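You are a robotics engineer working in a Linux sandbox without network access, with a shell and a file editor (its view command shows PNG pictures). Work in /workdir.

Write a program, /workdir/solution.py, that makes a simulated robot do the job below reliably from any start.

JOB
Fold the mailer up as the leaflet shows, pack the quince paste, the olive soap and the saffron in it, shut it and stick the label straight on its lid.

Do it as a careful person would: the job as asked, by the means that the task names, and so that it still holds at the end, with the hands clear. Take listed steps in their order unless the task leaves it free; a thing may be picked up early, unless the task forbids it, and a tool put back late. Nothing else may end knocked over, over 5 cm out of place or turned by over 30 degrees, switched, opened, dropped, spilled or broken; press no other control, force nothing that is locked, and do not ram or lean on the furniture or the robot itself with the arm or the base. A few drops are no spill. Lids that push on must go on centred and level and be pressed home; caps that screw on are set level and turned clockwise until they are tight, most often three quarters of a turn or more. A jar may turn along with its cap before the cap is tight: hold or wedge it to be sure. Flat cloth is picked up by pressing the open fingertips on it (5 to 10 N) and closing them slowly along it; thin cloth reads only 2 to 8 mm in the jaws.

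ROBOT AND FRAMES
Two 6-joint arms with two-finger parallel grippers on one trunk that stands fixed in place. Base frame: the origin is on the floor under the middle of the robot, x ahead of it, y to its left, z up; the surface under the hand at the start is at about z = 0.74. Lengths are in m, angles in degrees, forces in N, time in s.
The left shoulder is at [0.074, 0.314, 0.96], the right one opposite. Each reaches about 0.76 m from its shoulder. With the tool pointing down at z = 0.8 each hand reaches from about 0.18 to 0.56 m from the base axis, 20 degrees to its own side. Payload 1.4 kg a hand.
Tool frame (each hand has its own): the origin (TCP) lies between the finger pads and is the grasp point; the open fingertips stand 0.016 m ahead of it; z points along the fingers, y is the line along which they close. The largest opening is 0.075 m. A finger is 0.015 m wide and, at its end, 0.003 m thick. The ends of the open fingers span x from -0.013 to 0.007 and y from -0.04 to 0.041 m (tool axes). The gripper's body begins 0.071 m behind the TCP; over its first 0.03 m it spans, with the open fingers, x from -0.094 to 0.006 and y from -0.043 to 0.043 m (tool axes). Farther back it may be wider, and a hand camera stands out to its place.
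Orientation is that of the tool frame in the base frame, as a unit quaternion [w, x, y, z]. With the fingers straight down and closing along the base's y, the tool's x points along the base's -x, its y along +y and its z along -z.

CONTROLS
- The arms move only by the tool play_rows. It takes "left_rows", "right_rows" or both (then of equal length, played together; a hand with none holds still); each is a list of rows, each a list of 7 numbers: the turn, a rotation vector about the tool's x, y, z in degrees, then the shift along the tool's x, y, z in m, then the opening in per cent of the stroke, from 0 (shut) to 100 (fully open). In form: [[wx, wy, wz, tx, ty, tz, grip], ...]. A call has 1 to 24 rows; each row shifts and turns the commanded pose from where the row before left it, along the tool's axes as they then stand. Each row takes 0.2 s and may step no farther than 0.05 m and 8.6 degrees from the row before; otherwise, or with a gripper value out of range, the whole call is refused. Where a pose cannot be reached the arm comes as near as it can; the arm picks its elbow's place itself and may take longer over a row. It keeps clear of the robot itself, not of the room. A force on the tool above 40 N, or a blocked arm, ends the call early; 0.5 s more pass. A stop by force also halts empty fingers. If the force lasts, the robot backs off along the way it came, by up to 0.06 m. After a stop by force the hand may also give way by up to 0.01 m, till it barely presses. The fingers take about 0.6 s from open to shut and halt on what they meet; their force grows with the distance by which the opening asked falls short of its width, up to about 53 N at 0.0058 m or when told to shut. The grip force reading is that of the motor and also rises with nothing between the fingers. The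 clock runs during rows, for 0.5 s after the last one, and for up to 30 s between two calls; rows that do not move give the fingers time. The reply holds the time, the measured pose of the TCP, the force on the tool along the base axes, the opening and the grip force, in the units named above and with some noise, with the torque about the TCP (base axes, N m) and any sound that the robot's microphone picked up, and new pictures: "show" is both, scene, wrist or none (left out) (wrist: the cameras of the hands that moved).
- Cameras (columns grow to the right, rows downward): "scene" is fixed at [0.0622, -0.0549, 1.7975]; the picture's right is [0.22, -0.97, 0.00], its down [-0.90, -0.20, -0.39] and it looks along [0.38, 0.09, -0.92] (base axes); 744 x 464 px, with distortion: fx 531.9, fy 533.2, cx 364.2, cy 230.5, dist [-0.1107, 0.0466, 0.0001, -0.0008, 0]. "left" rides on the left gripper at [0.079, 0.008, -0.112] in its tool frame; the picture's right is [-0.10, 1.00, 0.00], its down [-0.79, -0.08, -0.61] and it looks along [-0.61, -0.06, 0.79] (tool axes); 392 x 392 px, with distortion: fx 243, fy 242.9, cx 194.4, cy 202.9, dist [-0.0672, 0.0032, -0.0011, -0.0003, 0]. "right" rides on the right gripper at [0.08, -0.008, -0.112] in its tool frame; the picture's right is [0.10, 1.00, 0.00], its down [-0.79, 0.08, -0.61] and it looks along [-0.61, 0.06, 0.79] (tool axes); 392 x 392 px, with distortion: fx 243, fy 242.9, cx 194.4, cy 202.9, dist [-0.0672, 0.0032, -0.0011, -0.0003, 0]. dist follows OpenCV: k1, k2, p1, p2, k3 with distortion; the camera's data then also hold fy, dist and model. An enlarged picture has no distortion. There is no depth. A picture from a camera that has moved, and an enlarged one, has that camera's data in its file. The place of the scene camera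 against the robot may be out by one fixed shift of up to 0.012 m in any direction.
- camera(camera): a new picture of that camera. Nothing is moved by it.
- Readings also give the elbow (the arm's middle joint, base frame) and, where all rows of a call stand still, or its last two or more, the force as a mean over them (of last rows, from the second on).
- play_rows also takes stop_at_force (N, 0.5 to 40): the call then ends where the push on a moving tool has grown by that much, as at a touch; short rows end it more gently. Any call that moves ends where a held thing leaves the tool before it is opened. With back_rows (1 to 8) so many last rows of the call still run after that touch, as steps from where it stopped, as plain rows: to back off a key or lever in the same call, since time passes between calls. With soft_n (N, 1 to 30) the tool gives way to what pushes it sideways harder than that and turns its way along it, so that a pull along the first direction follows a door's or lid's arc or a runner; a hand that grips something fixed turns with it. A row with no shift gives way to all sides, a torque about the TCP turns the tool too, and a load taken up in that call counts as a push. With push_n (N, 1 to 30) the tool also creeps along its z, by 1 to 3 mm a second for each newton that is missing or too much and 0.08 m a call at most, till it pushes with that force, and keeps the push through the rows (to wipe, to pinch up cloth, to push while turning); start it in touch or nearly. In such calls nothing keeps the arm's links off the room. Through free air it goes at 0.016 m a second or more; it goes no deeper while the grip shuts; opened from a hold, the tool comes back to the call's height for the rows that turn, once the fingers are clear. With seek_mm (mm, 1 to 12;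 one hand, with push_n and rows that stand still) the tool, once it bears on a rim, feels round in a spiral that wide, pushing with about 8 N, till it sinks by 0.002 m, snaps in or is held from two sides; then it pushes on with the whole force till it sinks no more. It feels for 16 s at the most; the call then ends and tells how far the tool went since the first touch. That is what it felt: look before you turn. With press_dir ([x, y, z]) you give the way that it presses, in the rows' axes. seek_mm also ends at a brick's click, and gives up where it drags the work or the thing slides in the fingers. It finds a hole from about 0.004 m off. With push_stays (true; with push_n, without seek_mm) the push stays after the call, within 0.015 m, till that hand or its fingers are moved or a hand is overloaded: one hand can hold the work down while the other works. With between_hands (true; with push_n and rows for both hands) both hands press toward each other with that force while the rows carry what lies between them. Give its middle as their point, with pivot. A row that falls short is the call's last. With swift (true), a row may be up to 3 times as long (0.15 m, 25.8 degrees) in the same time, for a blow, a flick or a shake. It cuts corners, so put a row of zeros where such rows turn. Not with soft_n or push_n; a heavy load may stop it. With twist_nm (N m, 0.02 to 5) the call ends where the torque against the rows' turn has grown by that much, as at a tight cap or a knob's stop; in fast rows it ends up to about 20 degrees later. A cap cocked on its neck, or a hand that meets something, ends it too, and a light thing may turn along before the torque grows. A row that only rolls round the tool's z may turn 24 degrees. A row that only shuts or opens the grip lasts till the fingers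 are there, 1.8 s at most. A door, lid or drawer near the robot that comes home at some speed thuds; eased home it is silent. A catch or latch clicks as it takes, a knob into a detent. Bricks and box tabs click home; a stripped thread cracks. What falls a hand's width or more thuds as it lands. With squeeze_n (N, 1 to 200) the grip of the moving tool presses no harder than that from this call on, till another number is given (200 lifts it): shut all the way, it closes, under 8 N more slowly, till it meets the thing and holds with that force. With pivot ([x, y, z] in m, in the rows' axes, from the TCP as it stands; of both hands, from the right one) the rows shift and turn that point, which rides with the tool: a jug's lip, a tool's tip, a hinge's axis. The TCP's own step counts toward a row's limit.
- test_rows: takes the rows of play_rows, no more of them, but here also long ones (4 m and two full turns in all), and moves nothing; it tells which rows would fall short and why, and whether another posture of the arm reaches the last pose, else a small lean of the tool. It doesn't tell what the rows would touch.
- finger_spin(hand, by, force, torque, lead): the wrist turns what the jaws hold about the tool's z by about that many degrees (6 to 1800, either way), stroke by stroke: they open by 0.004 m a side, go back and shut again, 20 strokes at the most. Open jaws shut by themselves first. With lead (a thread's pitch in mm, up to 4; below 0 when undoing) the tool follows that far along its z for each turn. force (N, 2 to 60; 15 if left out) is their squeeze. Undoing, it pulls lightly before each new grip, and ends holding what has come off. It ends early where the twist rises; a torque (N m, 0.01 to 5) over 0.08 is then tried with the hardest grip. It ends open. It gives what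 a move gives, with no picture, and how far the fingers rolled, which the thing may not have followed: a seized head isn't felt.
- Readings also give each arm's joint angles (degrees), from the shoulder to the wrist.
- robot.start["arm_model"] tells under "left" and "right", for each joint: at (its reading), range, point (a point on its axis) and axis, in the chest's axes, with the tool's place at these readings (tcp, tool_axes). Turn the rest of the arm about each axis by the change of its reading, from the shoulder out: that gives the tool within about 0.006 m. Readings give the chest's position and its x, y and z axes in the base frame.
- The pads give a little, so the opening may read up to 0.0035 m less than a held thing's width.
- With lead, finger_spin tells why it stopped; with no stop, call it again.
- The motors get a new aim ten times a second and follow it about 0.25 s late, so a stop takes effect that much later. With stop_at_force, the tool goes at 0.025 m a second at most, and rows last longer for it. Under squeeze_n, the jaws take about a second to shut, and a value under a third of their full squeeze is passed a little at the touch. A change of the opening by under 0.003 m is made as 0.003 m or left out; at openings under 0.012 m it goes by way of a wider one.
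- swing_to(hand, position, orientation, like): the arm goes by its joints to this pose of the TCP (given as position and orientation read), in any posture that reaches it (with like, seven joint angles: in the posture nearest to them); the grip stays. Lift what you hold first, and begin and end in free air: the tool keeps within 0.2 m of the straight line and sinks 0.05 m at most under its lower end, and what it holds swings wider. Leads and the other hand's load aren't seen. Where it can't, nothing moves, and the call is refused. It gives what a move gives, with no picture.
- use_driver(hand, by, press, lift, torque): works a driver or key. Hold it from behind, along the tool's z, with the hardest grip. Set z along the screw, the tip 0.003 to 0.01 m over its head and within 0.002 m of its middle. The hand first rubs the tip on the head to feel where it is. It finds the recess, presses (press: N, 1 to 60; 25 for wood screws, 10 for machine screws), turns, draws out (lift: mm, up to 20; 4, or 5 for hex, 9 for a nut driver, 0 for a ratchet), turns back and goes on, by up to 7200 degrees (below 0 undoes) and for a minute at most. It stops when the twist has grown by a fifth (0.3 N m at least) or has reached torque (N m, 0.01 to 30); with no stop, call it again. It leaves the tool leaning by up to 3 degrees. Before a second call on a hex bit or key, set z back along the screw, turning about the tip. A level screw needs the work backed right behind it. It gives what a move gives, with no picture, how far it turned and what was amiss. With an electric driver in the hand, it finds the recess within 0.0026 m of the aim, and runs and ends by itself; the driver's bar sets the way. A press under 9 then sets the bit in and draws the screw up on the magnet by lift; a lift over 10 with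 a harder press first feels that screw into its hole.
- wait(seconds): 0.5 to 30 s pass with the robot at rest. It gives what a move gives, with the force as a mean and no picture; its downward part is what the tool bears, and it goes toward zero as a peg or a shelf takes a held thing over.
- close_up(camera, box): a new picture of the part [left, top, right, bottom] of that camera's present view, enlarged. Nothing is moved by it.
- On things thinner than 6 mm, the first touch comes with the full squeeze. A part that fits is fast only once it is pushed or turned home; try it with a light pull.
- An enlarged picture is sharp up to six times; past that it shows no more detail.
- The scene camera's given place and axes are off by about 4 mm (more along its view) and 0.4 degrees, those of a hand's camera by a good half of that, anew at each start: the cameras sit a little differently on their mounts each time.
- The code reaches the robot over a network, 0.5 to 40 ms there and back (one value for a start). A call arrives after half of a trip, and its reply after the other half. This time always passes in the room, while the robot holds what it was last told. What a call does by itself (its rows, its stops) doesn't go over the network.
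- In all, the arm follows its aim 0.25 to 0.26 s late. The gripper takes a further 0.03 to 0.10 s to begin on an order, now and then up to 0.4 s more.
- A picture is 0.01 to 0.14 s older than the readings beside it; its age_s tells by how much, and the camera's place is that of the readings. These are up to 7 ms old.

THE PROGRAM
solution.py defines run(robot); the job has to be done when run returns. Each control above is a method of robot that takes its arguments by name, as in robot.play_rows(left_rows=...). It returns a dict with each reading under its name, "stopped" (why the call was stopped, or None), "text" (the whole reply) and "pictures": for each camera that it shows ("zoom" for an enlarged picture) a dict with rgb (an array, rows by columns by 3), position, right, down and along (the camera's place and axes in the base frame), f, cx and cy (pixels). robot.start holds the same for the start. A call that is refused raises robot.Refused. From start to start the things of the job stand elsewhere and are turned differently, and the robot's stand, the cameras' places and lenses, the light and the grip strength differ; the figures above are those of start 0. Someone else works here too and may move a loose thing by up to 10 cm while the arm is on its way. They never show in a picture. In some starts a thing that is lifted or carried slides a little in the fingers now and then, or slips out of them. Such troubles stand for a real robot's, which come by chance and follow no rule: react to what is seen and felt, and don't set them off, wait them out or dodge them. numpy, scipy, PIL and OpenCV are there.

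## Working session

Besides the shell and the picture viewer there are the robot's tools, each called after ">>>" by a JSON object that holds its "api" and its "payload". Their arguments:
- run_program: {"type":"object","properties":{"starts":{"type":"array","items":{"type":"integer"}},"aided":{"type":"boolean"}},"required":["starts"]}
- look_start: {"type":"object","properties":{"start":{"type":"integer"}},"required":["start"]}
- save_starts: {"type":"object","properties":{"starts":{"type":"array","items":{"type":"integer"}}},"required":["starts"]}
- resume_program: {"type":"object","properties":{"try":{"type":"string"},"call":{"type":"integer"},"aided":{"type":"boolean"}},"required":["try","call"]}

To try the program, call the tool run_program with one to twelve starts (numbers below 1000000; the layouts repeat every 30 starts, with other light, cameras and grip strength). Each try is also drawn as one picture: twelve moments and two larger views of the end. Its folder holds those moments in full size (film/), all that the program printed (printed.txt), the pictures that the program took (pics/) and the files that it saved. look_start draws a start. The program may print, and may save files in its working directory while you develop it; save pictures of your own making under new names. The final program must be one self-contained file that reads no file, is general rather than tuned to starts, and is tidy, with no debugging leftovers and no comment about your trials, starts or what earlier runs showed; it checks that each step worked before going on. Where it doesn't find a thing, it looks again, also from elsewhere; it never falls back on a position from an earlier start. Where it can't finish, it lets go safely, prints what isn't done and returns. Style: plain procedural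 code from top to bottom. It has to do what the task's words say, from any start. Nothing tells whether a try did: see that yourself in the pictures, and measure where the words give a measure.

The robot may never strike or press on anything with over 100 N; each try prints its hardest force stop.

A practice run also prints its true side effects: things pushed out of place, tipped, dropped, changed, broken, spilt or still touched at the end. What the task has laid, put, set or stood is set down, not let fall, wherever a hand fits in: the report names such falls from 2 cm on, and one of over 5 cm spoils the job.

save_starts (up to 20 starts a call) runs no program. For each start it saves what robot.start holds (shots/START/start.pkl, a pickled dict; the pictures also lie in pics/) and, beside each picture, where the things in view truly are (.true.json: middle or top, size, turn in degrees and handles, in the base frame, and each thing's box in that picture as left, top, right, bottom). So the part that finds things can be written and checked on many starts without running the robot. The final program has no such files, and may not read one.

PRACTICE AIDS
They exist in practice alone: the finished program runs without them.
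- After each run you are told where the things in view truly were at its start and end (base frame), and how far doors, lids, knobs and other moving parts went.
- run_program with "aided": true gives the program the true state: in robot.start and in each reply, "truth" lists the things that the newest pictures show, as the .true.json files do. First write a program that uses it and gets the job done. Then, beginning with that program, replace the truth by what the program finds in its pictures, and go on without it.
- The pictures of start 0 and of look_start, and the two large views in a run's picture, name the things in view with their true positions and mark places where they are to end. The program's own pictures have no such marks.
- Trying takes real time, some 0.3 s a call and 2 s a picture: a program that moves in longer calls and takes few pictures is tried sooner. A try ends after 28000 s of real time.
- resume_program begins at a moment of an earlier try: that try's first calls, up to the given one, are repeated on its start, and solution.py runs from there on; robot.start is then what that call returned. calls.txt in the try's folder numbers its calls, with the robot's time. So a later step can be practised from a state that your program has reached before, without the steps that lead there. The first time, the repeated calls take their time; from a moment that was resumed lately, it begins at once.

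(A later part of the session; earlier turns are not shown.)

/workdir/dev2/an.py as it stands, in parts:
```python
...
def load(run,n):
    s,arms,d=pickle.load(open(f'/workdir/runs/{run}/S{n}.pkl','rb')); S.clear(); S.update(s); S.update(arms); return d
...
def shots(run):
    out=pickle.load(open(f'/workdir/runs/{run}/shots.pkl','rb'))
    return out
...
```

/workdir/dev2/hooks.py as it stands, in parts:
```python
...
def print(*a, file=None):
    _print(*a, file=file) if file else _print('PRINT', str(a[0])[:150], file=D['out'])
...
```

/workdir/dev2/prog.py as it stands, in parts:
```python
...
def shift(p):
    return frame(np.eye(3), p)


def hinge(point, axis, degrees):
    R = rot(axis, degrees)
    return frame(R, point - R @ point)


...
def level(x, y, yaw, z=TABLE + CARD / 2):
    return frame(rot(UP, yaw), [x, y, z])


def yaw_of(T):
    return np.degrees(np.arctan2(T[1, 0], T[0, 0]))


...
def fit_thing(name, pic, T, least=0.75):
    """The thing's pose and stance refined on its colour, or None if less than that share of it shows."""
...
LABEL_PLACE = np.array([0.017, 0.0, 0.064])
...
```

```bash
cd /workdir && cat src/3_vision.py
```

```text
# ---------------------------------------------------------------- pictures

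def project(pic, points):
    d = np.asarray(points, float) - pic["position"]
    z = np.maximum(d @ pic["along"], 1e-3)
    x, y = d @ pic["right"] / z, d @ pic["down"] / z
    if "dist" in pic:
        k1, k2, p1, p2, k3 = pic["dist"]
        r2 = np.minimum(x * x + y * y, 2.5)
        k = 1 + r2 * (k1 + r2 * (k2 + r2 * k3))
        x, y = x * k + 2 * p1 * x * y + p2 * (r2 + 2 * x * x), y * k + p1 * (r2 + 2 * y * y) + 2 * p2 * x * y
    return np.stack([pic["cx"] + pic["f"] * x, pic["cy"] + pic.get("fy", pic["f"]) * y], -1)


def small_move(x):
    return frame(Rotation.from_rotvec(x[:3]).as_matrix(), x[3:6])


def camera_frame(pic):
    axes = np.column_stack([pic["right"], pic["down"], pic["along"]])
    return frame(Rotation.from_matrix(axes).as_matrix(), pic["position"])


def placed(pic, C):
    return {**pic, "right": C[:3, 0], "down": C[:3, 1], "along": C[:3, 2], "position": C[:3, 3]}


def snapshot(camera, box=None):
    """A new picture with its log colours, its camera put where the calibration says it stands."""
    if box is None:
        pause(1)
        pic = call("camera", camera=camera)["pictures"][camera]
    else:
        pic = call("close_up", camera=camera, box=[float(v) for v in box])["pictures"]["zoom"]
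    pic = {**pic, "log": np.log(cv2.GaussianBlur(np.float32(pic["rgb"]), (0, 0), 0.7) + 4), "camera": camera}
    if camera == "scene":
        return placed(pic, S["scene"]["correction"] @ camera_frame(pic))
    pic.update(read=read_joints(camera), mount=np.linalg.inv(read_pose(camera) @ TIP) @ camera_frame(pic))
    return placed(pic, pose(camera) @ pic["mount"] @ small_move(S[camera]["errors"][9:]))


def scene_of(points, margin=0.02):
    """An enlarged scene picture that holds these points."""
    whole = placed(S["scene"], S["scene"]["correction"] @ camera_frame(S["scene"]))
    px = project(whole, points)
    size = np.array(whole["rgb"].shape[1::-1], float)
    half = size / 2 * np.clip(((np.ptp(px, axis=0) + 2 * margin * whole["f"]) / size).max(), 1 / 6, 1)
    middle = np.clip((px.min(0) + px.max(0)) / 2, half, size - half)
    return snapshot("scene", np.r_[middle - half, middle + half])


def sample(image, px):
    px = np.asarray(px, np.float32)
    rows = px.reshape(-1, px.shape[-2], 2)
    values = cv2.remap(image, rows[..., 0], rows[..., 1], cv2.INTER_LINEAR, borderValue=(np.nan,) * 3)
    return values.reshape(px.shape[:-1] + image.shape[2:])


def from_above(pic, centre, half, z, cell):
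    """Log colours of the plane z on a square grid whose columns run along x and rows along y, and that grid."""
    ticks = np.arange(-half, half + cell / 2, cell)
    x, y = np.meshgrid(centre[0] + ticks, centre[1] + ticks)
    grid = np.stack([x, y, np.full_like(x, z)], -1)
    ahead = (grid - pic["position"]) @ pic["along"] > 0.02
    return np.where(ahead[..., None], sample(pic["log"], project(pic, grid)), np.nan), grid


def warmth(log):
    """Near zero on the robot and on paper, more on the card, most on the wood."""
    return log[..., 0] - log[..., 2]


def viewing(hand, target, lean=(0.1, 0.0), roll=0, distance=0.39):
    """A pose from which the hand's camera sees the target; lean is along and across the arm's line."""
    out = np.r_[target[:2], 0] - shoulder(hand)
    along = lean[0] + max(0.0, 2.6 * (np.linalg.norm(out) - 0.42))
    R = tool_axes(along * unit(out) + lean[1] * SIGN[hand] * np.cross(UP, unit(out)) - UP,
                  rot(UP, SIGN[hand] * roll) @ -out)
    return frame(R, target - R @ (np.array([0.08, 0, -0.128]) + distance * np.array([-0.4, 0, 0.92])))


# ---------------------------------------------------------------- the flat blank, and calibrating on it

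FINGERTIPS = np.array([(0.006, 0.0393, -0.0003), (0.006, -0.0393, -0.0003)])
ARM_PRIOR = np.r_[[3.0] * 6, [0.015] * 3, [0.004] * 3, 0.0015, 0.0015, 0.0025]
VIEWS = [((0.1, 0.0), 0), ((0.35, 0.4), 60), ((0.45, 0.0), -70), ((0.1, 0.5), 15), ((0.5, -0.1), 75), ((0.3, 0.3), -40)]


def match_blank(pic, centre, reach, yaws, cell=0.004):
    """The flat blank's likeliest pose within reach of centre (or None), and the card's warmth."""
    log, grid = from_above(pic, centre, 0.32 + reach, TABLE + CARD, cell)
    warm = warmth(log)
    lit = np.nan_to_num(log[..., 0]) > np.percentile(pic["log"][..., 0], 75) - 1.0
    counts, edges = np.histogram(warm[lit], np.arange(-0.5, 2.5, 0.02))
    counts = cv2.GaussianBlur(np.float32(counts)[None], (0, 0), 2)[0]
    peaks = [edges[i] + 0.01 for i in range(len(counts))
             if counts[i] == counts[max(i - 5, 0):i + 6].max() > 0.04 * counts.max()]
    best, found = 0.0, (None, None)
    for card in peaks:
        like = np.where(lit, np.exp(-((warm - card) / 0.13) ** 2), 0)
        wood = np.where(lit, np.clip((warm - card - 0.12) / 0.12, 0, 1), 0)
        for yaw in yaws if wood.sum() > 0.1 * lit.sum() else ():
            inside = blank_mask(yaw, 0.32, cell)
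            ring = cv2.dilate(inside, np.ones((13, 13), np.uint8)) - inside
            score = cv2.matchTemplate(np.float32(like - wood), np.float32(inside) - ring, cv2.TM_CCORR)
            _, peak, _, (col, row) = cv2.minMaxLoc(score / (inside.sum() + ring.sum()))
            if peak > best:
                best, found = peak, (level(*grid[row + len(ring) // 2, col + len(ring) // 2, :2], yaw), card)
    return found


def outline_edges(pic, M, card, span):
    """Where the blank's cut edge shows within span pixels of its place: points, pixel normals and pixels."""
    px = project(pic, apply(M, OUTLINE))
    along = project(pic, apply(M, OUTLINE + 0.001 * np.cross(UP, OUTWARD))) - px
    normal = along[:, ::-1] * [-1, 1] / (np.linalg.norm(along, axis=1)[:, None] + 1e-9)
    steps = np.arange(-span - 2, span + 2.01, 0.5)
    log = sample(pic["log"], px[:, None] + steps[None, :, None] * normal[:, None])
    warm, lit = warmth(log), log[..., 0] > np.percentile(pic["log"][..., 0], 75) - 1.0
    like = np.exp(-((warm - card) / 0.16) ** 2) * lit
    score = np.nan_to_num(np.clip(like[:, :-6] - like[:, 6:], 0, 1) * (warm[:, 6:] > warm[:, :-6]) * lit[:, 6:])
    weight = score ** 4 * (np.abs(np.arange(score.shape[1]) - score.argmax(1)[:, None]) < 5)
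    offset = weight @ steps[3:-3] / (weight.sum(1) + 1e-9)
    seen = (score.max(1) > 0.4) & ((apply(M, OUTLINE) - pic["position"]) @ pic["along"] > 0.05)
    return OUTLINE[seen], normal[seen], (px + offset[:, None] * normal)[seen]


def misfit(pic, M, edges):
    points, normal, px = edges
    return ((project(pic, apply(M, points)) - px) * normal).sum(1)


def fit_blank(pic, M, card, spans, tilt):
    """The blank's pose refined on its outline, or None; the camera's attitude may be out by `tilt` radians."""
    x, prior = np.zeros(6), np.array([tilt, tilt, 0.2, 0.05, 0.05, 0.2 * tilt])
    for span in spans:
        edges = outline_edges(pic, M @ small_move(x), card, span)
        if len(edges[0]) < 40:
            return None
        x = least_squares(lambda x: np.r_[misfit(pic, M @ small_move(x), edges), x / prior], x,
                          loss="cauchy", f_scale=max(span / 6, 0.6), x_scale=prior).x
    M = M @ small_move(x)
    shown = sample(pic["log"], project(pic, apply(M, OUTLINE)))[:, 0] > np.percentile(pic["log"][..., 0], 75) - 0.8
    return M if (np.abs(misfit(pic, M, edges)) < 1.2).sum() > 0.6 * max(shown.sum(), 80) else None


def spot_blank(tilt):
    """The flat blank's pose as the scene camera shows it; an arm that may hide it is moved."""
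    table = np.array([(x, y, TABLE) for x in (0.15, 0.78) for y in (-0.3, 0.45)])
    for height in (0.0, 0.1, -0.1):
        if height:
            fly("left", *(raised(parked(hand), height) for hand in HANDS), hold=1)
        M, card = match_blank(scene_of(table, 0), (0.43, 0.08), 0.24, range(0, 360, 6))
        seen = None if M is None else fit_blank(scene_of(apply(M, OUTLINE)), M, card, (16, 8, 4, 3), tilt)
        if seen is not None:
            S["card"]["scene"] = card
            return seen
    raise Trouble("the flat mailer is not to be seen")


def find_blank():
    """Looks for the flat blank and tells whether it lies where it was thought to."""
    before, seen = S["M"], spot_blank(0.002)
    S["M"] = level(*seen[:2, 3], yaw_of(seen))
    return np.all(np.less(apart(before, S["M"]), (0.002, 0.7)))


def fingertip_pixels(pictures, expected):
    """The open fingers' ends in a hand's pictures, where they alone stay dark; None if they aren't clear."""
    grey = np.float32(np.percentile([pic["rgb"][..., 0] for pic in pictures], 75, axis=0))
    found = []
    for u, v in expected:
        patch = cv2.resize(cv2.getRectSubPix(grey, (41, 41), (float(u), float(v) + 6)), None, fx=4, fy=4)
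        dark, light = np.percentile(patch, [5, 70])
        _, parts = cv2.connectedComponents(np.uint8(patch < (dark + light) / 2))
        rows, cols = np.nonzero(parts == np.bincount(parts[-1], minlength=2)[1:].argmax() + 1)
        if light < 1.8 * dark or not len(rows) or rows.min() == 0:
            return None
        found.append((u + (cols[rows < rows.min() + 12].mean() - 81.5) / 4, v + 6 + (rows.min() - 81.5) / 4))
    return np.array(found)


def calibrate(hand):
    """Fits the arm's errors to its sightings of the blank, and tells how badly each of them agrees."""
    arm, first = S[hand], S[hand]["sightings"][0][0]
    tips = fingertip_pixels([s[0] for s in arm["sightings"]], project(placed(first, first["mount"]), FINGERTIPS))
    flexed = [pic["read"] + FLEX * torques(hand, pic["read"], NO_FORCE, 1.0) for pic, _, _ in arm["sightings"]]

    def residuals(x):
        out = [x / ARM_PRIOR]
        for q, (pic, seen, M) in zip(flexed, arm["sightings"]):
            C = shift(x[6:9]) @ chain(hand, q + x[:6])[0] @ TIP @ pic["mount"] @ small_move(x[9:])
            D = np.linalg.inv(M) @ C @ np.linalg.inv(camera_frame(pic)) @ seen
            out += [D[:3, 3] / 0.001, rotvec(D[:3, :3]) / 0.25]
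        if tips is not None:
            out.append(np.ravel(project(placed(first, first["mount"] @ small_move(x[9:])), FINGERTIPS) - tips) / 0.7)
        return np.concatenate(out)
    fit = least_squares(residuals, arm["errors"], x_scale=ARM_PRIOR)
    arm.update(aim=arm["aim"] + fit.x[:6] - arm["errors"][:6], errors=fit.x)
    return np.abs(fit.fun[15:15 + 6 * len(flexed)]).reshape(-1, 6).max(1)


def sight(hand, views):
    """Calibrates an arm on views of the flat blank; views of a blank that has moved meanwhile are taken again."""
    sightings, kept = S[hand]["sightings"], len(S[hand]["sightings"])
    for _ in range(3):
        for lean, roll in views:
            T = viewing(hand, apply(S["M"], 0.03 * Y), lean, roll)
            if best_joints(hand, T)[1] > 1:
                continue
            fly(hand, T, gap=STROKE)
            pic = snapshot(hand)
            M, card = match_blank(pic, S["M"][:2, 3], 0.06, yaw_of(S["M"]) + np.arange(-9, 10, 3))
            seen = None if M is None else fit_blank(pic, M, card, (24, 16, 10, 6, 3, 3), 0.08)
            if seen is not None:
                S["card"][hand] = card
                sightings.append((pic, seen, S["M"]))
                calibrate(hand)
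        fly(hand, parked(hand), hold=1)
        if not find_blank():
            del sightings[kept:]
        elif len(sightings) >= kept + 2:
            break
        else:
            views = VIEWS
    require(len(sightings) >= 2, f"the {hand} camera doesn't show the mailer")
    while (misses := calibrate(hand)).max() > 5 and len(sightings) > 2:
        sightings.pop(misses.argmax())


def survey():
    """Takes the flat blank for the measure of all things: the scene camera and both arms are set by it."""
    park()
    seen = spot_blank(0.01)
    S["M"] = level(*seen[:2, 3], yaw_of(seen))
    S["scene"]["correction"] = S["M"] @ np.linalg.inv(seen)
    for hand in HANDS:
        sight(hand, VIEWS[:3])


# ---------------------------------------------------------------- the cartons and the label

HEIGHTS = {**dict.fromkeys(CARTONS, TABLE), "label": TABLE + 0.075}
FEEDER = shift([0, 0.041, -0.075])


def ramp(value, low, high):
    return np.clip((np.nan_to_num(value, nan=low) - low) / (high - low), 0, 1)


def likeness(name, log, pic):
    """How much these log colours look like the thing's, from 0 to 1."""
    wood = pic["log"][::4, ::4][warmth(pic["log"][::4, ::4]) > 0.55]
    wood = np.median(wood, axis=0) if len(wood) else np.array([5.0, 4.65, 4.2])
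    red, yellow, light = log[..., 0] - log[..., 1], log[..., 1] - log[..., 2], log[..., 0] - wood[0]
    if name == "quince paste":
        return ramp(yellow - wood[1] + wood[2], 0.15, 0.3) * ramp(red, 0.2, 0.3) * ramp(light, -0.9, -0.6)
    if name == "olive soap":
        return ramp(yellow - red, 0.25, 0.4) * ramp(-red, -0.1, 0.0) * ramp(light, -1.8, -1.4)
    if name == "saffron":
        return ramp(red - yellow, 0.1, 0.3) * ramp(red, 0.35, 0.45) * ramp(light, -1.4, -1.0)
    grey = ramp(-warmth(log), -0.4, -0.25)
    return grey * (ramp(light, -0.1, 0.15) if name == "label" else ramp(-light, 0.1, 0.4))


def filled(shape, px):
    """A mask of the pixels' convex hull."""
    hull = cv2.convexHull(np.int32(np.clip(px, -4e3, 4e3) * 16))
    return cv2.fillConvexPoly(np.zeros(shape, np.uint8), hull, 1, shift=4)


def arms_in(pic, links, thickness):
    """A mask of where so many links of each arm, from the shoulder on, may stand in a scene picture."""
    mask, block = np.zeros(pic["log"].shape[:2], np.uint8), corners(thickness) - thickness / 2 * UP
    for hand in HANDS:
        points = np.vstack([chain(hand, joints(hand))[1][:5] + S[hand]["errors"][6:9], pose(hand)[:3, 3]])
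        for a, b in zip(points[:links], points[1:]):
            mask |= filled(mask.shape, project(pic, np.vstack([a + block, b + block])))
    return mask


def climb(score, x, steps, rounds):
    """Raises score(x) by trying each number up and down by its step, and halves the steps `rounds` times."""
    x, best = np.array(x, float), score(x)
    for scale in 0.5 ** np.arange(rounds):
        for _ in range(8):
            before = best
            for move in np.vstack([np.diag(steps), -np.diag(steps)]) * scale:
                if (value := score(x + move)) > best:
                    x, best = x + move, value
            if best == before:
                break
    return x, best


def stances(name):
    """The thing's length, width and height as it lies flat and, for a carton, as it stands on a side or an end."""
    a, b, c = SIZES[name]
    return [(a, b, c), (a, c, b), (b, c, a)] if name in CARTONS else [(a, b, c)]


def match_thing(name, pic, centre, reach, cell=0.003):
    """The thing's likeliest pose within reach of centre, or None."""
    log, grid = from_above(pic, centre, reach + 0.12, HEIGHTS[name] + 0.8 * SIZES[name][2], cell)
    like = cv2.morphologyEx(np.float32(likeness(name, log, pic)), cv2.MORPH_CLOSE, np.ones((3, 3)))
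    best, found, n = 0.25, None, round(0.12 / cell)
    for yaw in range(0, 360 if name == "label" else 180, 12):
        def mask(thing, T=np.eye(4)):
            return filled((2 * n + 1,) * 2, apply(level(0, 0, yaw) @ T, corners(SIZES[thing]))[:, :2] / cell + n)
        inside = mask(name)
        ring = cv2.dilate(inside, np.ones((11, 11), np.uint8)) - cv2.dilate(inside, np.ones((5, 5), np.uint8))
        score = cv2.matchTemplate(like, np.float32(inside / inside.sum() - 1.5 * ring / ring.sum()), cv2.TM_CCORR)
        if name == "label":
            dark = mask("feeder", FEEDER) * (1 - inside) - 0.3 * ring * (1 - mask("feeder", FEEDER))
            dark = np.float32(dark / np.maximum(dark, 0).sum())
            score *= cv2.matchTemplate(np.float32(likeness("feeder", log, pic)), dark, cv2.TM_CCORR).clip(0)
        _, peak, _, (col, row) = cv2.minMaxLoc(score)
        if peak > best:
            best, found = peak, level(*grid[row + n, col + n, :2], yaw, HEIGHTS[name])
    return found


def fit_thing(name, pic, T, least=0.75):
    """The thing's pose and stance refined on its colour, or None if less than that share of it shows."""
    width = int(np.ptp(project(pic, apply(T, corners(SIZES[name]))), axis=0).max() / 10) | 1
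    like = cv2.morphologyEx(np.float32(likeness(name, pic["log"], pic)), cv2.MORPH_CLOSE, np.ones((width, width)))

    def pixels(x, size):
        return project(pic, apply(T @ level(*x, 0), corners(size)))

    def cover(x, size):
        mask = filled(like.shape, pixels(x, size))
        return (cv2.mean(like, mask)[0] - 0.45) * cv2.countNonZero(mask) * (1 if size == SIZES[name] else 0.92)
    fits = [(*climb(lambda x: cover(x, size), (0, 0, turn), (0.004, 0.004, 5), 5), size) for size in stances(name)
            for turn in ((0,) if size == SIZES[name] else (0, 90))]
    x, _, size = max(fits, key=lambda fit: fit[1])
    px, T = pixels(x, size), T @ level(*x, 0)
    whole = np.all((px > -2) & (px < np.add(like.shape[::-1], 2))) and cv2.mean(like, filled(like.shape, px))[0] > least
    return (T, size) if whole and (name in CARTONS or stands_out(name, pic, T)) else None


def stands_out(name, pic, T, times=3):
    """Whether so many times more of the thing's colour shows at T than beside it; glare may wash out its top."""
    like = likeness(name, pic["log"], pic)
    near, far = (filled(like.shape, project(pic, apply(T, corners(np.add(SIZES[name], (margin, margin, 0))))))
                 for margin in (0.014, 0.05))
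    return like[near > 0].sum() > max(0.05 * near.sum(), times * like[far > near].sum())


def unmistakable(name, pic, T, size):
    """Whether the thing lies flat and alone and shows print on its top, as furniture of its colour does not."""
    top = corners(np.multiply(size, (0.6, 0.6, 0))) + size[2] * UP
    green = pic["log"][filled(pic["log"].shape[:2], project(pic, apply(T, top))) > 0, 1]
    return size == SIZES[name] and green.std() > 0.04 and stands_out(name, pic, T, 16)


def look_from_above(name, centre, reach):
    """The thing's pose and stance if the scene camera leaves no doubt of them, and the likeliest place for it."""
    area = apply(shift([*centre, TABLE]), corners([2 * reach, 2 * reach, 0.08]))
    T = match_thing(name, scene_of(area, 0), centre, reach)
    if T is None:
        return None, []
    pic = scene_of(apply(T, corners(SIZES[name])), 0.04)
    seen = fit_thing(name, pic, T)
    return seen if seen and unmistakable(name, pic, *seen) else None, [T[:2, 3]]


def look_with(hand, name, centre, reach):
    """The thing's pose and stance if the hand's camera leaves no doubt of them or shows them twice, else None."""
    found = seen = None
    for lean in ((0.1, 0.0), (0.1, 0.4), (0.45, 0.0)):
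        views = [T for roll in (0, 70) if fits(hand, T := viewing(hand, np.r_[centre, TABLE], lean, roll), STROKE)]
        if found or not views:
            continue
        fly(hand, views[0], gap=STROKE)
        pic = snapshot(hand)
        T = match_thing(name, pic, centre, reach)
        if T is None:
            break
        earlier, seen, centre, reach = seen, fit_thing(name, pic, T), T[:2, 3], 0.06
        if seen and (unmistakable(name, pic, *seen) or earlier and apart(earlier[0], seen[0])[0] < 0.012):
            found = seen
    fly(hand, parked(hand), hold=1)
    return found


def find(name):
    """Finds a carton or the label with the scene camera, or else with the hands' cameras."""
    known = [S["things"][name][0][:2, 3]] if name in S["things"] else []
    seen, hints = None, []
    for centre, reach in [*((centre, 0.13) for centre in known), ((0.47, 0.08), 0.56)]:
        if not seen:
            seen, hint = look_from_above(name, centre, reach)
            hints += hint
    stations = [(0.38, 0.44), (0.56, 0.36), (0.3, 0.22), (0.3, -0.1), (0.55, -0.15), (0.4, -0.28)]
    for centre in known + hints + stations[::1 if name in CARTONS[:2] else -1]:
        seen = seen or look_with("left" if centre[1] > 0.05 else "right", name, centre, 0.2)
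    require(seen, f"the {name} is not to be seen")
    S["things"][name] = seen
    if name == "label":
        S["things"]["feeder"] = seen[0] @ FEEDER, SIZES["feeder"]
    return seen[0]


def find_leaflet():
    """Points on the table where the white leaflet begins, beyond the place of work."""
    pic = scene_of(apply(shift([0.7, 0.15, TABLE]), corners([0.3, 0.7, 0])), 0)
    log, grid = from_above(pic, (0.9, 0.15), 0.32, TABLE, 0.008)
    white = (warmth(log) < S["card"]["scene"] - 0.2) & (log[..., 0] > np.median(pic["log"][..., 0]) - 0.35)
    white &= sample(np.float32(arms_in(pic, 5, 0.16)), project(pic, grid)) < 0.5
    white = cv2.morphologyEx(np.uint8(white), cv2.MORPH_OPEN, np.ones((2, 2)))
    return grid[(white > 0) & (grid[..., 0] < 0.8) & (grid[..., 1] > -0.05)]
```

```bash
cd /workdir && cat > /tmp/lab.py <<'EOF'
import sys, glob, pickle, numpy as np, cv2
sys.path.insert(0,'/workdir/dev2')
import prog as P
from prog import *
for r in sorted(sum((glob.glob(f'/workdir/runs/{g}') for g in sys.argv[1:]), [])):
    try: shots = pickle.load(open(r+'/shots.pkl','rb'))
    except Exception: continue
    for s in shots:
        if 'lay_label' in s['fn']:
            t=s['truth']['label']; m=s['truth']['mailer']
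            Mt=s['gauge']@level(*m['centre'][:2],m['yaw']); L=s['gauge']@level(*t['centre'][:2],t['yaw'],t['centre'][2])
            M=s['M']
            pic=dict(s['pic']); pic['rgb']=cv2.imdecode(pic['rgb'],1); pic['log']=np.log(cv2.GaussianBlur(np.float32(pic['rgb']),(0,0),0.7)+4)
            drooping = hinge(-0.029 * Y, X, -4)
            due = M @ shift(LABEL_PLACE + [0, 0.042, 0.015]) @ hinge(0 * X, X, -30) @ shift(-0.042 * Y) @ drooping
            seen=fit_thing('label',pic,due,0.55)
            flat = level(*due[:2, 3], yaw_of(due))
            e=None if seen is None else np.linalg.inv(flat)@seen[0]
            et=np.linalg.inv(flat)@L
            tip=np.linalg.inv(M)@s['tip']['right']
            print(r[-11:], 'cam',np.round(np.linalg.inv(M)[:3,:3]@(pic['position']-due[:3,3]),2), 'seen', None if e is None else np.round([e[0,3]*1e3,e[1,3]*1e3,yaw_of(e)],1), 'true',np.round([et[0,3]*1e3,et[1,3]*1e3,yaw_of(et)],1),'dz',round((t['centre'][2]-due[2,3])*1e3,1),'tilt',t['tilt'],'tip',np.round(tip[:3,3]*1e3))
            cv2.imwrite(f'/tmp/lab_{r[-2:]}.png',pic['rgb'][...,::-1])
EOF
python3 /tmp/lab.py '105_*' '102_*' '103_*'; for r in runs/102_* runs/103_*; do echo -n "$r "; grep -h press_label $r/log.txt | grep -o "label\[.*" | tail -1; echo; done | grep label
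```

```text
102_start30 cam [ 0.38 -0.34  1.26] seen [ 1.5 -3.7 -0. ] true [ 1.5 -4.1  0.1] dz -1.8 tilt 36 tip [ 14. -24. 114.]
102_start32 cam [ 0.15 -0.27  0.94] seen [ -3.5 -11.6   0.5] true [-4.4 -8.4  1.6] dz -1.8 tilt 35 tip [ 13. -22. 114.]
102_start33 cam [ 0.1  -0.09  0.99] seen [-0.3 -4.6  1.3] true [-0.9 -1.9  0.9] dz -4.8 tilt 36 tip [ 13. -21. 114.]
102_start38 cam [ 0.22 -0.29  1.28] seen [ 0.5 -9.1 -0. ] true [ 0.8 -8.8 -0.3] dz 2.2 tilt 35 tip [ 15. -24. 117.]
102_start41 cam [-0.17 -0.17  0.95] seen [ 2.5 -3.7 -0. ] true [ 2.3 -3.3 -0.2] dz -2.8 tilt 35 tip [ 16. -20. 116.]
102_start45 cam [ 0.05 -0.29  0.92] seen [3.8 1.7 0.3] true [ 2.8 -0.1  0.1] dz 1.2 tilt 35 tip [ 17. -19. 116.]
102_start46 cam [ 0.3  -0.23  0.98] seen [ 1.7 -6.2  1. ] true [ 1.5 -4.2  2. ] dz -3.8 tilt 35 tip [ 16. -21. 116.]
102_start49 cam [ 0.16 -0.1   1.  ] seen [ 1.  -3.7 -0. ] true [ 0.5 -2.2 -0.2] dz -4.8 tilt 36 tip [ 16. -21. 114.]
102_start53 cam [-0.22 -0.18  0.93] seen [-2.5 -7.3  1. ] true [ 0.4 -4.2  1.2] dz -8.8 tilt 36 tip [ 17. -22. 110.]
102_start55 cam [ 0.25 -0.24  0.92] seen [  8.7 -10.2  -0. ] true [ 6.  -6.3 -0.2] dz -4.8 tilt 35 tip [ 16. -22. 113.]
102_start56 cam [ 0.2  -0.06  0.96] seen [ 5.2 -5.6 -0.5] true [ 2.8 -3.8 -0.7] dz -3.8 tilt 36 tip [ 17. -22. 114.]
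102_start58 cam [ 0.17 -0.27  0.96] seen [ 4.5 -5.8 -0.3] true [ 3.7 -4.1 -0.8] dz -1.8 tilt 36 tip [ 16. -20. 115.]
103_start61 cam [ 0.1  -0.25  0.96] seen [  1.2 -10.6   0.8] true [ 0.6 -6.6  0.9] dz -0.8 tilt 36 tip [ 15. -23. 117.]
103_start66 cam [ 0.13 -0.28  0.94] seen [-0.8 -4.1 -0. ] true [-0.2 -2.9 -0.2] dz -1.8 tilt 36 tip [ 16. -21. 114.]
103_start67 cam [-0.15 -0.38  1.26] seen [ -0.3 -10.4  -0.3] true [ 1.4 -6.  -0.3] dz -4.8 tilt 36 tip [ 16. -21. 113.]
103_start69 cam [ 0.2  -0.29  1.23] seen [ 1.2 -0.6 -1. ] true [ 2.8  0.7 -0.1] dz 1.2 tilt 36 tip [ 17. -20. 114.]
103_start72 cam [ 0.18 -0.05  0.93] seen [ 4.2 -5.8 -0. ] true [ 3.2 -5.7 -0.5] dz -6.8 tilt 36 tip [ 16. -21. 114.]
103_start73 cam [ 0.38 -0.14  0.97] seen [-2.3 -0.2 -0. ] true [-2.5 -0.5  0.1] dz -3.8 tilt 35 tip [ 15. -22. 115.]
103_start77 cam [ 0.53 -0.24  0.85] seen [  3.  -12.6   1.6] true [-3.1 -9.   1.4] dz -1.8 tilt 36 tip [ 15. -21. 115.]
103_start78 cam [ 0.05 -0.3   0.97] seen [ 1.2 -5.8  0.5] true [ 1.4 -2.1  1.5] dz -6.8 tilt 36 tip [ 17. -20. 111.]
103_start79 cam [-0.06 -0.06  0.96] seen [-0.8 -6.8 -0. ] true [-0.7 -4.7  0.2] dz -3.8 tilt 36 tip [ 16. -22. 114.]
105_start15 cam [-0.64 -0.23  0.68] seen [ 1.5 13.7  1.8] true [ 1.2 -0.  -0.3] dz -0.8 tilt 36 tip [ 16. -20. 116.]
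105_start28 cam [ 0.63 -0.19  0.81] seen [ 8. -6. -1.] true [ 3.9 -4.9 -0.5] dz -2.8 tilt 36 tip [ 17. -21. 114.]
105_start64 cam [-0.65 -0.41  0.67] seen None true [-1.3  1.7  0.9] dz -3.8 tilt 35 tip [ 16. -21. 116.]
105_start65 cam [ 0.09 -0.15  0.98] seen [-2.2  3.3  0.5] true [-3.7  3.8 -0.2] dz -11.8 tilt 30 tip [ 22. -24. 108.]
105_start69 cam [ 0.2  -0.29  1.23] seen [-2.  -5.4 -0.5] true [-0.9 -3.3  0.2] dz -0.8 tilt 36 tip [ 16. -22. 114.]
105_start72 cam [ 0.18 -0.05  0.93] seen [ 4.  -3.9 -0. ] true [ 3.8 -4.4 -1. ] dz -4.8 tilt 35 tip [ 16. -19. 114.]
105_start74 cam [ 0.13 -0.08  0.92] seen [-1.3 -4.8 -0.5] true [-1.4 -6.4 -0.4] dz -0.8 tilt 36 tip [ 16. -21. 115.]
105_start78 cam [ 0.05 -0.3   0.97] seen [-1.8 -9.7 -1. ] true [-1.4 -7.   0.3] dz -2.8 tilt 36 tip [ 15. -21. 113.]
105_start79 cam [-0.05 -0.05  0.96] seen [ 0.2 -8.1  0.3] true [ 0.5 -5.6 -0.5] dz -3.8 tilt 36 tip [ 15. -22. 114.]
105_start95 cam [ 0.71 -0.65  1.34] seen [ 8.  -5.4  1. ] true [0.8 0.5 0.3] dz -9.8 tilt 32 tip [ 22. -22. 108.]
105_start96 cam [-1.11 -0.35  1.29] seen [-4.5 -3.5  2.6] true [-1.3 -1.5  1.1] dz -4.8 tilt 36 tip [ 16. -21. 114.]
runs/102_start30 label[21.1,2.3,-0.0] z[0.804, 0.808] t3
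runs/102_start32 label[21.9,-5.4,0.0] z[0.804, 0.808] t3
runs/102_start33 label[23.0,-0.4,-0.0] z[0.804, 0.808] t3
runs/102_start38 label[22.0,-6.0,-0.0] z[0.804, 0.808] t3
runs/102_start41 label[22.0,1.6,-1.0] z[0.804, 0.808] t3
runs/102_start45 label[20.0,1.0,0.0] z[0.804, 0.808] t3
runs/102_start46 label[21.0,-2.0,0.0] z[0.804, 0.808] t3
runs/102_start49 label[19.1,1.3,-0.0] z[0.804, 0.808] t3
runs/102_start53 label[23.0,-0.4,-1.0] z[0.804, 0.808] t3
runs/102_start55 label[16.0,-1.3,0.0] z[0.804, 0.808] t3
runs/102_start56 label[17.9,-3.6,1.0] z[0.804, 0.808] t3
runs/102_start58 label[21.0,-0.4,-1.0] z[0.804, 0.808] t3
runs/103_start61 label[22.0,-3.0,0.0] z[0.804, 0.808] t3
runs/103_start66 label[20.0,-0.3,-0.0] z[0.804, 0.808] t3
runs/103_start67 label[21.9,-4.4,-0.0] z[0.804, 0.808] t3
runs/103_start69 label[20.9,-2.7,0.0] z[0.804, 0.808] t3
runs/103_start72 label[20.0,-2.3,-1.0] z[0.804, 0.808] t3
runs/103_start73 label[22.0,4.0,0.0] z[0.804, 0.808] t3
runs/103_start77 label[13.9,-6.2,0.0] z[0.804, 0.808] t3
runs/103_start78 label[18.0,0.4,0.0] z[0.804, 0.808] t3
runs/103_start79 label[22.0,-1.4,1.0] z[0.804, 0.808] t3
```

```bash
cd /workdir && /tmp/g 105_start95 1047 1085 's/\|M.*//' 250; /tmp/g 105_start69 1038 1075 's/\|M.*//' 250 | grep -E "label"; python3 - <<'EOF'
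import pickle, numpy as np
np.set_printoptions(precision=1, suppress=True, linewidth=200)
for r in ('105_start95','105_start65','105_start69'):
    L=pickle.load(open(f'/workdir/runs/{r}/log.pkl','rb'))
    print(r, L[-1]['errors']['right'][:6])
    for e in L:
        if e['fn'] and e['fn'][-1] in('take_label','lay_label'): print(e['n'], e['line'], e['q']['right'], e['aim']['right']-e['q']['right'])
import json
s=pickle.load(open('/workdir/shots/65/start.pkl','rb')); print(np.array(s['arm_model']['right']['range']).T)
EOF
```

```text
1051 take_label:2021 |r p[301,143,113] e[-2,4,7] F[5,-7,2] g34 
1053 take_label:2022 |r p[322,163,80] e[1,0,3] F[-1,1,1] g34 
1055 take_label:2023 |r p[324,164,82] e[3,0,5] F[-1,-1,2] g0/43 
1057 take_label:2024 |r p[329,167,131] e[2,-4,0] F[-2,3,-1] g0/43 
1059 take_label:2025 |r p[323,165,190] e[2,2,3] F[2,-1,-1] g0/42 
1061 take_label:2026 |r p[17,-18,163] e[0,1,13] F[7,-2,0] g0/43 
1064 lay_label:2033 |r p[22,-22,108] e[5,-3,-6] F[7,-2,0] g0/43 
1067 lay_label:2041 |r p[10,-19,110] e[1,1,2] F[6,-1,1] g0/43 
1069 lay_label:2042 |r p[9,-27,76] e[1,2,2] F[2,1,2] g0/43 
1071 press:1430 |l p[18,9,104] e[-3,-3,-4] F[-2,-5,0] g0/41 
1073 press:1431 |l p[18,7,69] e[-3,-5,2] F[-1,-2,11] g0/41 
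1075 lay_label:2045 |r p[9,-27,75] e[1,2,1] F[0,-1,2] g7 
1077 lay_label:2046 |r p[10,-55,77] e[1,-1,-1] F[-9,1,-3] g7 
1079 unpress:1441 |l p[-33,30,103] e[-3,-2,-4] F[1,-1,0] g0/41 
1081 lay_label:2048 |r p[108,-38,135] e[0,0,1] F[-6,1,-2] g7 
1083 lay_label:2049 |r p[568,-227,230] e[0,0,2] F[2,3,1] g7 
1085 press_label:2056 |l p[14,14,81] e[-3,-4,-4] F[2,4,0] g30 
1041 take_label:2021 |r p[279,27,105] e[3,0,-1] F[1,-1,1] g34 
1043 take_label:2022 |r p[288,55,76] e[1,-1,0] F[1,-2,1] g34 
1045 take_label:2023 |r p[288,57,78] e[1,2,1] F[0,-2,1] g0/48 
1047 take_label:2024 |r p[292,64,134] e[2,-1,3] F[-1,0,-2] g0/48 
1049 take_label:2025 |r p[286,55,189] e[-1,-1,2] F[1,0,-2] g0/48 
1051 take_label:2026 |r p[17,-24,145] e[0,-4,-4] F[1,0,0] g0/48 
1054 lay_label:2033 |r p[16,-22,114] e[-1,-3,0] F[1,-1,1] g0/48 
1057 lay_label:2041 |r p[19,-22,107] e[0,-2,-1] F[0,-2,1] g0/48 
1059 lay_label:2042 |r p[21,-29,74] e[1,0,0] F[0,0,2] g0/47 
1065 lay_label:2045 |r p[20,-29,74] e[1,-1,0] F[0,0,1] g6 
1067 lay_label:2046 |r p[20,-53,78] e[0,1,0] F[-5,2,-3] g6 
1071 lay_label:2048 |r p[122,-38,136] e[2,0,2] F[-5,1,-2] g6 
1073 lay_label:2049 |r p[568,-214,230] e[0,-4,1] F[0,1,-1] g6 
1075 press_label:2056 |l p[14,14,83] e[-3,-3,-3] F[2,4,-1] g30 
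105_start95 [-0.4 -1.3  0.8 -4.2 -0.6 -3.6]
1051 2021 [ 31.4  72.7  37.5  55.3 150.4 -23. ] [ 0.   1.  -0.3  1.2 -0.  -0.1]
1053 2022 [ 28.5  81.2  28.3  53.4 149.7 -28.4] [ 0.1 -0.6  1.9 -1.7 -0.1 -0.2]
1055 2023 [ 28.5  81.4  28.4  52.9 151.2 -28.4] [ 0.1 -0.8  1.8 -1.2 -1.6 -0.2]
1057 2024 [ 27.7  79.7  19.8  62.4 149.2 -31.2] [ 0.  -1.5  3.1 -3.5  0.1 -0. ]
1059 2025 [ 28.4  72.9  20.5  65.1 149.2 -32.1] [ 0.3 -0.8  2.4 -1.1  0.3  0.5]
1061 2026 [ 67.1  58.3  54.9  47.4 149.8 -27.7] [ 0.2  3.  -2.9  2.7 -0.   0.1]
1064 2033 [ 67.3  64.1  56.2  44.9 149.9 -27.2] [-0.  -0.3 -1.  -0.5 -0.1 -0.4]
1067 2041 [ 67.5  68.7  46.5  50.5 150.1 -24.9] [ 0.1  0.4 -0.3  0.   0.1  0. ]
1069 2042 [ 68.8  70.8  52.5  41.4 153.7 -23.9] [ 0.2  0.2  0.1 -0.1  0.2 -0. ]
1075 2045 [ 68.8  70.8  52.6  41.3 153.7 -23.7] [ 0.2  0.2  0.  -0.   0.2 -0.2]
1077 2046 [ 71.6  69.6  54.3  47.2 154.2 -17.6] [ 0.1 -0.4  0.7 -1.3  0.3 -0.4]
1081 2048 [ 64.6  41.2  96.7  18.4 152.6 -33.1] [ 0.1  0.2 -0.1  0.3 -0.  -0. ]
1083 2049 [-40.7  -7.2 108.6  68.1  92.7   4. ] [ 0.   0.7 -0.2  0.2  0.  -0. ]
105_start65 [-0.7 -1.   0.8 -4.6 -0.7 -4. ]
1005 2021 [ 31.6  74.2  35.9  56.7 150.2 -22.1] [-0.3  0.9 -1.5  1.6  0.2 -0.3]
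1007 2022 [ 28.6  84.   23.7  56.9 149.6 -27.4] [-0.1 -1.3  2.6 -2.8  0.1 -0.5]
1009 2023 [ 28.6  84.4  25.3  55.4 149.4 -27.4] [-0.1 -1.7  1.  -1.3  0.3 -0.5]
1011 2024 [ 27.7  79.2  20.7  60.3 148.9 -30.9] [-0.1 -0.8  2.1 -1.6  0.4 -0.2]
1013 2025 [ 28.5  71.2  23.8  63.7 149.1 -31.6] [ 0.1  1.1 -1.   0.2  0.4  0.1]
1015 2026 [ 66.1  53.4  67.5  44.1 150.  -25.2] [-0.2  0.7 -1.5  1.   0.  -0.3]
1047 2021 [ 31.6  75.2  34.7  57.4 150.5 -21.9] [-0.3  0.  -0.5  1.  -0.1 -0.5]
1049 2022 [ 28.6  82.1  27.4  54.  149.8 -27.9] [-0.1  0.7 -1.5  0.4 -0.1  0. ]
1051 2023 [ 28.8  81.7  28.4  54.  152.1 -27.8] [-0.3  1.1 -2.5  0.3 -2.4  0. ]
1053 2024 [ 27.6  78.5  22.3  59.8 149.4 -31.1] [-0.  -0.1  0.5 -1.2 -0.1 -0.1]
1055 2025 [ 28.6  74.   18.6  65.9 149.6 -31.7] [-0.  -1.7  4.2 -2.1 -0.1  0.2]
1057 2026 [ 66.3  52.5  69.6  40.9 150.1 -26.7] [-0.4  0.2 -0.9  1.6 -0.3 -0.4]
1060 2033 [ 66.2  56.1  72.5  37.  150.1 -26.1] [-0.3 -0.2 -1.3 -0.2 -0.3 -1. ]
1063 2041 [ 66.1  57.   71.6  36.7 150.1 -25.9] [-0.3 -0.3 -0.4 -0.1 -0.2 -0.4]
1065 2042 [ 67.1  60.2  75.   28.2 153.7 -25.2] [ 0.2  0.1  0.3 -0.1  0.1 -0. ]
1071 2045 [ 67.2  60.5  75.1  27.9 153.9 -25.2] [ 0.1 -0.2  0.2  0.2 -0.1 -0. ]
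1073 2046 [ 70.1  59.3  76.3  34.7 154.4 -18.3] [ 0.1 -0.4  0.4 -0.9  0.1 -0.6]
1077 2048 [ 62.6  34.  110.1  10.3 152.1 -35.2] [-0.2  0.1  0.3 -0.1 -0.  -0.1]
1079 2049 [-45.5  -3.  104.6  67.3  92.1  -0.6] [-0.3  1.2 -0.3  0.1 -0.2 -0.5]
105_start69 [ 0.5 -0.7 -0.3  6.5  1.7 -1.5]
1041 2021 [ 42.6  18.4 140.2 -18.5 138.8 -47.9] [ 0.5  0.2 -0.5  0.5  0.5  0.2]
1043 2022 [ 38.1  27.5 138.  -29.3 135.9 -53.1] [ 0.2  0.2 -0.3  0.1  0.3  0. ]
1045 2023 [ 38.1  27.8 137.6 -29.7 136.4 -53.4] [ 0.2 -0.1  0.1  0.5 -0.2  0.3]
1047 2024 [ 36.6  16.2 134.4 -15.3 134.9 -54.3] [ 0.2  0.9  0.  -1.1  0.2 -0.3]
1049 2025 [ 38.5   6.7 130.1  -0.7 136.3 -52.5] [-0.2  0.4  0.3 -0.6 -0.1 -0.6]
1051 2026 [ 72.   34.8  98.8  15.2 144.1 -36.6] [-0.5 -0.3 -0.4 -0.1 -0.2 -1. ]
1054 2033 [ 71.9  38.6 100.8   8.7 144.1 -36.6] [-0.4 -0.  -0.  -0.  -0.2 -1. ]
1057 2041 [ 71.7  38.8 102.6   6.4 143.7 -38.3] [-0.3  0.  -0.1 -0.4 -0.1 -0.2]
1059 2042 [ 73.2  44.2 106.2  -4.9 147.6 -39.4] [ 0.1  0.1 -0.1 -0.4  0.1 -0.1]
1065 2045 [ 73.3  44.2 106.3  -5.3 147.9 -39.2] [-0.   0.1 -0.2  0.  -0.2 -0.3]
1067 2046 [ 76.5  42.7 106.9   0.1 149.5 -33.8] [ 0.2  0.1 -0.1  0.2  0.1 -0.1]
1071 2048 [ 68.9  18.6 133.1 -11.8 145.1 -45.5] [ 0.2  0.8 -0.5  0.1  0.   0. ]
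1073 2049 [-54.4 -10.2 109.3  70.7  90.2  -9.4] [ 0.9  0.5 -0.1 -0.3  0.3  0.7]
[[-148.  -88.    0.    2.  -88.    2. -118.]
 [ 173.  118.    0.  175.   88.  178.  118.]]
```

```bash
cd /workdir && /tmp/g 105_start65 1001 1070 's/\|M.*//' 250 | grep -E "label|!!"; python3 - <<'EOF'
import pickle, numpy as np
np.set_printoptions(precision=3, suppress=True, linewidth=200)
for r in ('65','69','72','78','64','74'):
    try:
        s=pickle.load(open(f'/workdir/shots/{r}/start.pkl','rb')); print(r, s['chest position'], np.array(s['arm_model']['right']['point'])[0], s['chest axes'])
    except Exception as e: print(r, e)
S=pickle.load(open('/workdir/runs/105_start65/shots.pkl','rb'))
for s in S:
    if 'take_label' in s['fn'] or 'stick_label' in s['fn']:
        t=s['truth'].get('label'); print(s['n'], s['fn'][-3:], t['centre'], t['yaw'], t['tilt'], t['foot_top_z'])
EOF
```

```text
1005 take_label:2021 |r p[257,157,107] e[-4,1,1] F[4,-6,3] g34 
1007 take_label:2022 |r p[278,177,75] e[0,-3,-1] F[-4,2,2] g34 
1009 take_label:2023 |r p[279,176,64] e[1,-5,-13] F[0,-1,-1] g0/20 
1011 take_label:2024 |r p[282,188,132] e[-1,-1,1] F[-2,3,-2] g0/21 
1013 take_label:2025 |r p[279,180,191] e[1,-1,4] F[3,-4,-1] g0/20 
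1015 take_label:2026 |r p[18,-22,148] e[1,-3,-1] F[0,0,-2] g0/20 
1047 take_label:2021 |r p[258,154,104] e[-3,0,-2] F[3,-4,2] g34 
1049 take_label:2022 |r p[280,176,77] e[0,-2,0] F[-4,3,1] g34 
1051 take_label:2023 |r p[282,173,83] e[2,-5,6] F[1,-5,2] g0/54 
1053 take_label:2024 |r p[287,184,133] e[1,-2,1] F[-3,4,-2] g0/53 
1055 take_label:2025 |r p[279,179,190] e[-1,1,4] F[-1,3,-2] g0/54 
1057 take_label:2026 |r p[14,-21,148] e[-3,-2,-1] F[3,1,-3] g0/54 
1060 lay_label:2033 |r p[22,-24,108] e[5,-5,-7] F[6,-2,1] g0/54 
1063 lay_label:2041 |r p[20,-23,104] e[1,-3,-4] F[4,-2,1] g0/54 
1065 lay_label:2042 |r p[19,-26,76] e[0,2,2] F[0,1,2] g0/54 
65 [-0.0002, -0.0, 0.9599] [ 0.06  -0.3   -0.041] [[1.0, -0.0002, 0.0], [0.0002, 1.0, 0.0], [0.0, 0.0, 1.0]]
69 [0.0001, -0.0001, 0.9599] [ 0.06  -0.3   -0.041] [[1.0, -0.0002, 0.0], [0.0002, 1.0, 0.0], [0.0, 0.0, 1.0]]
72 [0.0, -0.0001, 0.96] [ 0.06  -0.3   -0.041] [[1.0, 0.0, 0.0], [0.0, 1.0, 0.0], [0.0, 0.0, 1.0]]
78 [-0.0001, -0.0001, 0.96] [ 0.06  -0.3   -0.041] [[1.0, 0.0, 0.0], [0.0, 1.0, 0.0], [0.0, 0.0, 1.0]]
64 [0.0001, 0.0, 0.9601] [ 0.06  -0.3   -0.041] [[1.0, -0.0002, 0.0], [0.0002, 1.0, 0.0], [0.0, 0.0, 1.0]]
74 [0.0, 0.0, 0.9601] [ 0.06  -0.3   -0.041] [[1.0, -0.0002, 0.0], [0.0002, 1.0, 0.0], [0.0, 0.0, 1.0]]
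1001 ['stick_label', 'label_near', 'scene_of'] [0.622, -0.203, 0.815] -125.0 0 [0.814, 0.816]
1002 ['find', 'look_from_above', 'scene_of'] [0.622, -0.203, 0.815] -125.0 0 [0.814, 0.816]
1003 ['find', 'look_from_above', 'scene_of'] [0.622, -0.203, 0.815] -125.0 0 [0.814, 0.816]
1016 ['take_label', 'label_near', 'scene_of'] [0.622, -0.203, 0.815] -125.0 0 [0.814, 0.816]
1043 ['stick_label', 'label_near', 'scene_of'] [0.622, -0.203, 0.815] -125.0 0 [0.814, 0.816]
1044 ['find', 'look_from_above', 'scene_of'] [0.622, -0.203, 0.815] -125.0 0 [0.814, 0.816]
1045 ['find', 'look_from_above', 'scene_of'] [0.622, -0.203, 0.815] -125.0 0 [0.814, 0.816]
1058 ['take_label', 'label_near', 'scene_of'] [0.405, 0.041, 0.831] -87.0 31 [0.807, 0.856]
1061 ['lay_label', 'label_near', 'scene_of'] [0.418, 0.074, 0.828] -88.0 30 [0.808, 0.849]
1100 ['stick_label', 'label_near', 'scene_of'] [0.42, 0.076, 0.806] -88.0 3 [0.804, 0.808]
```

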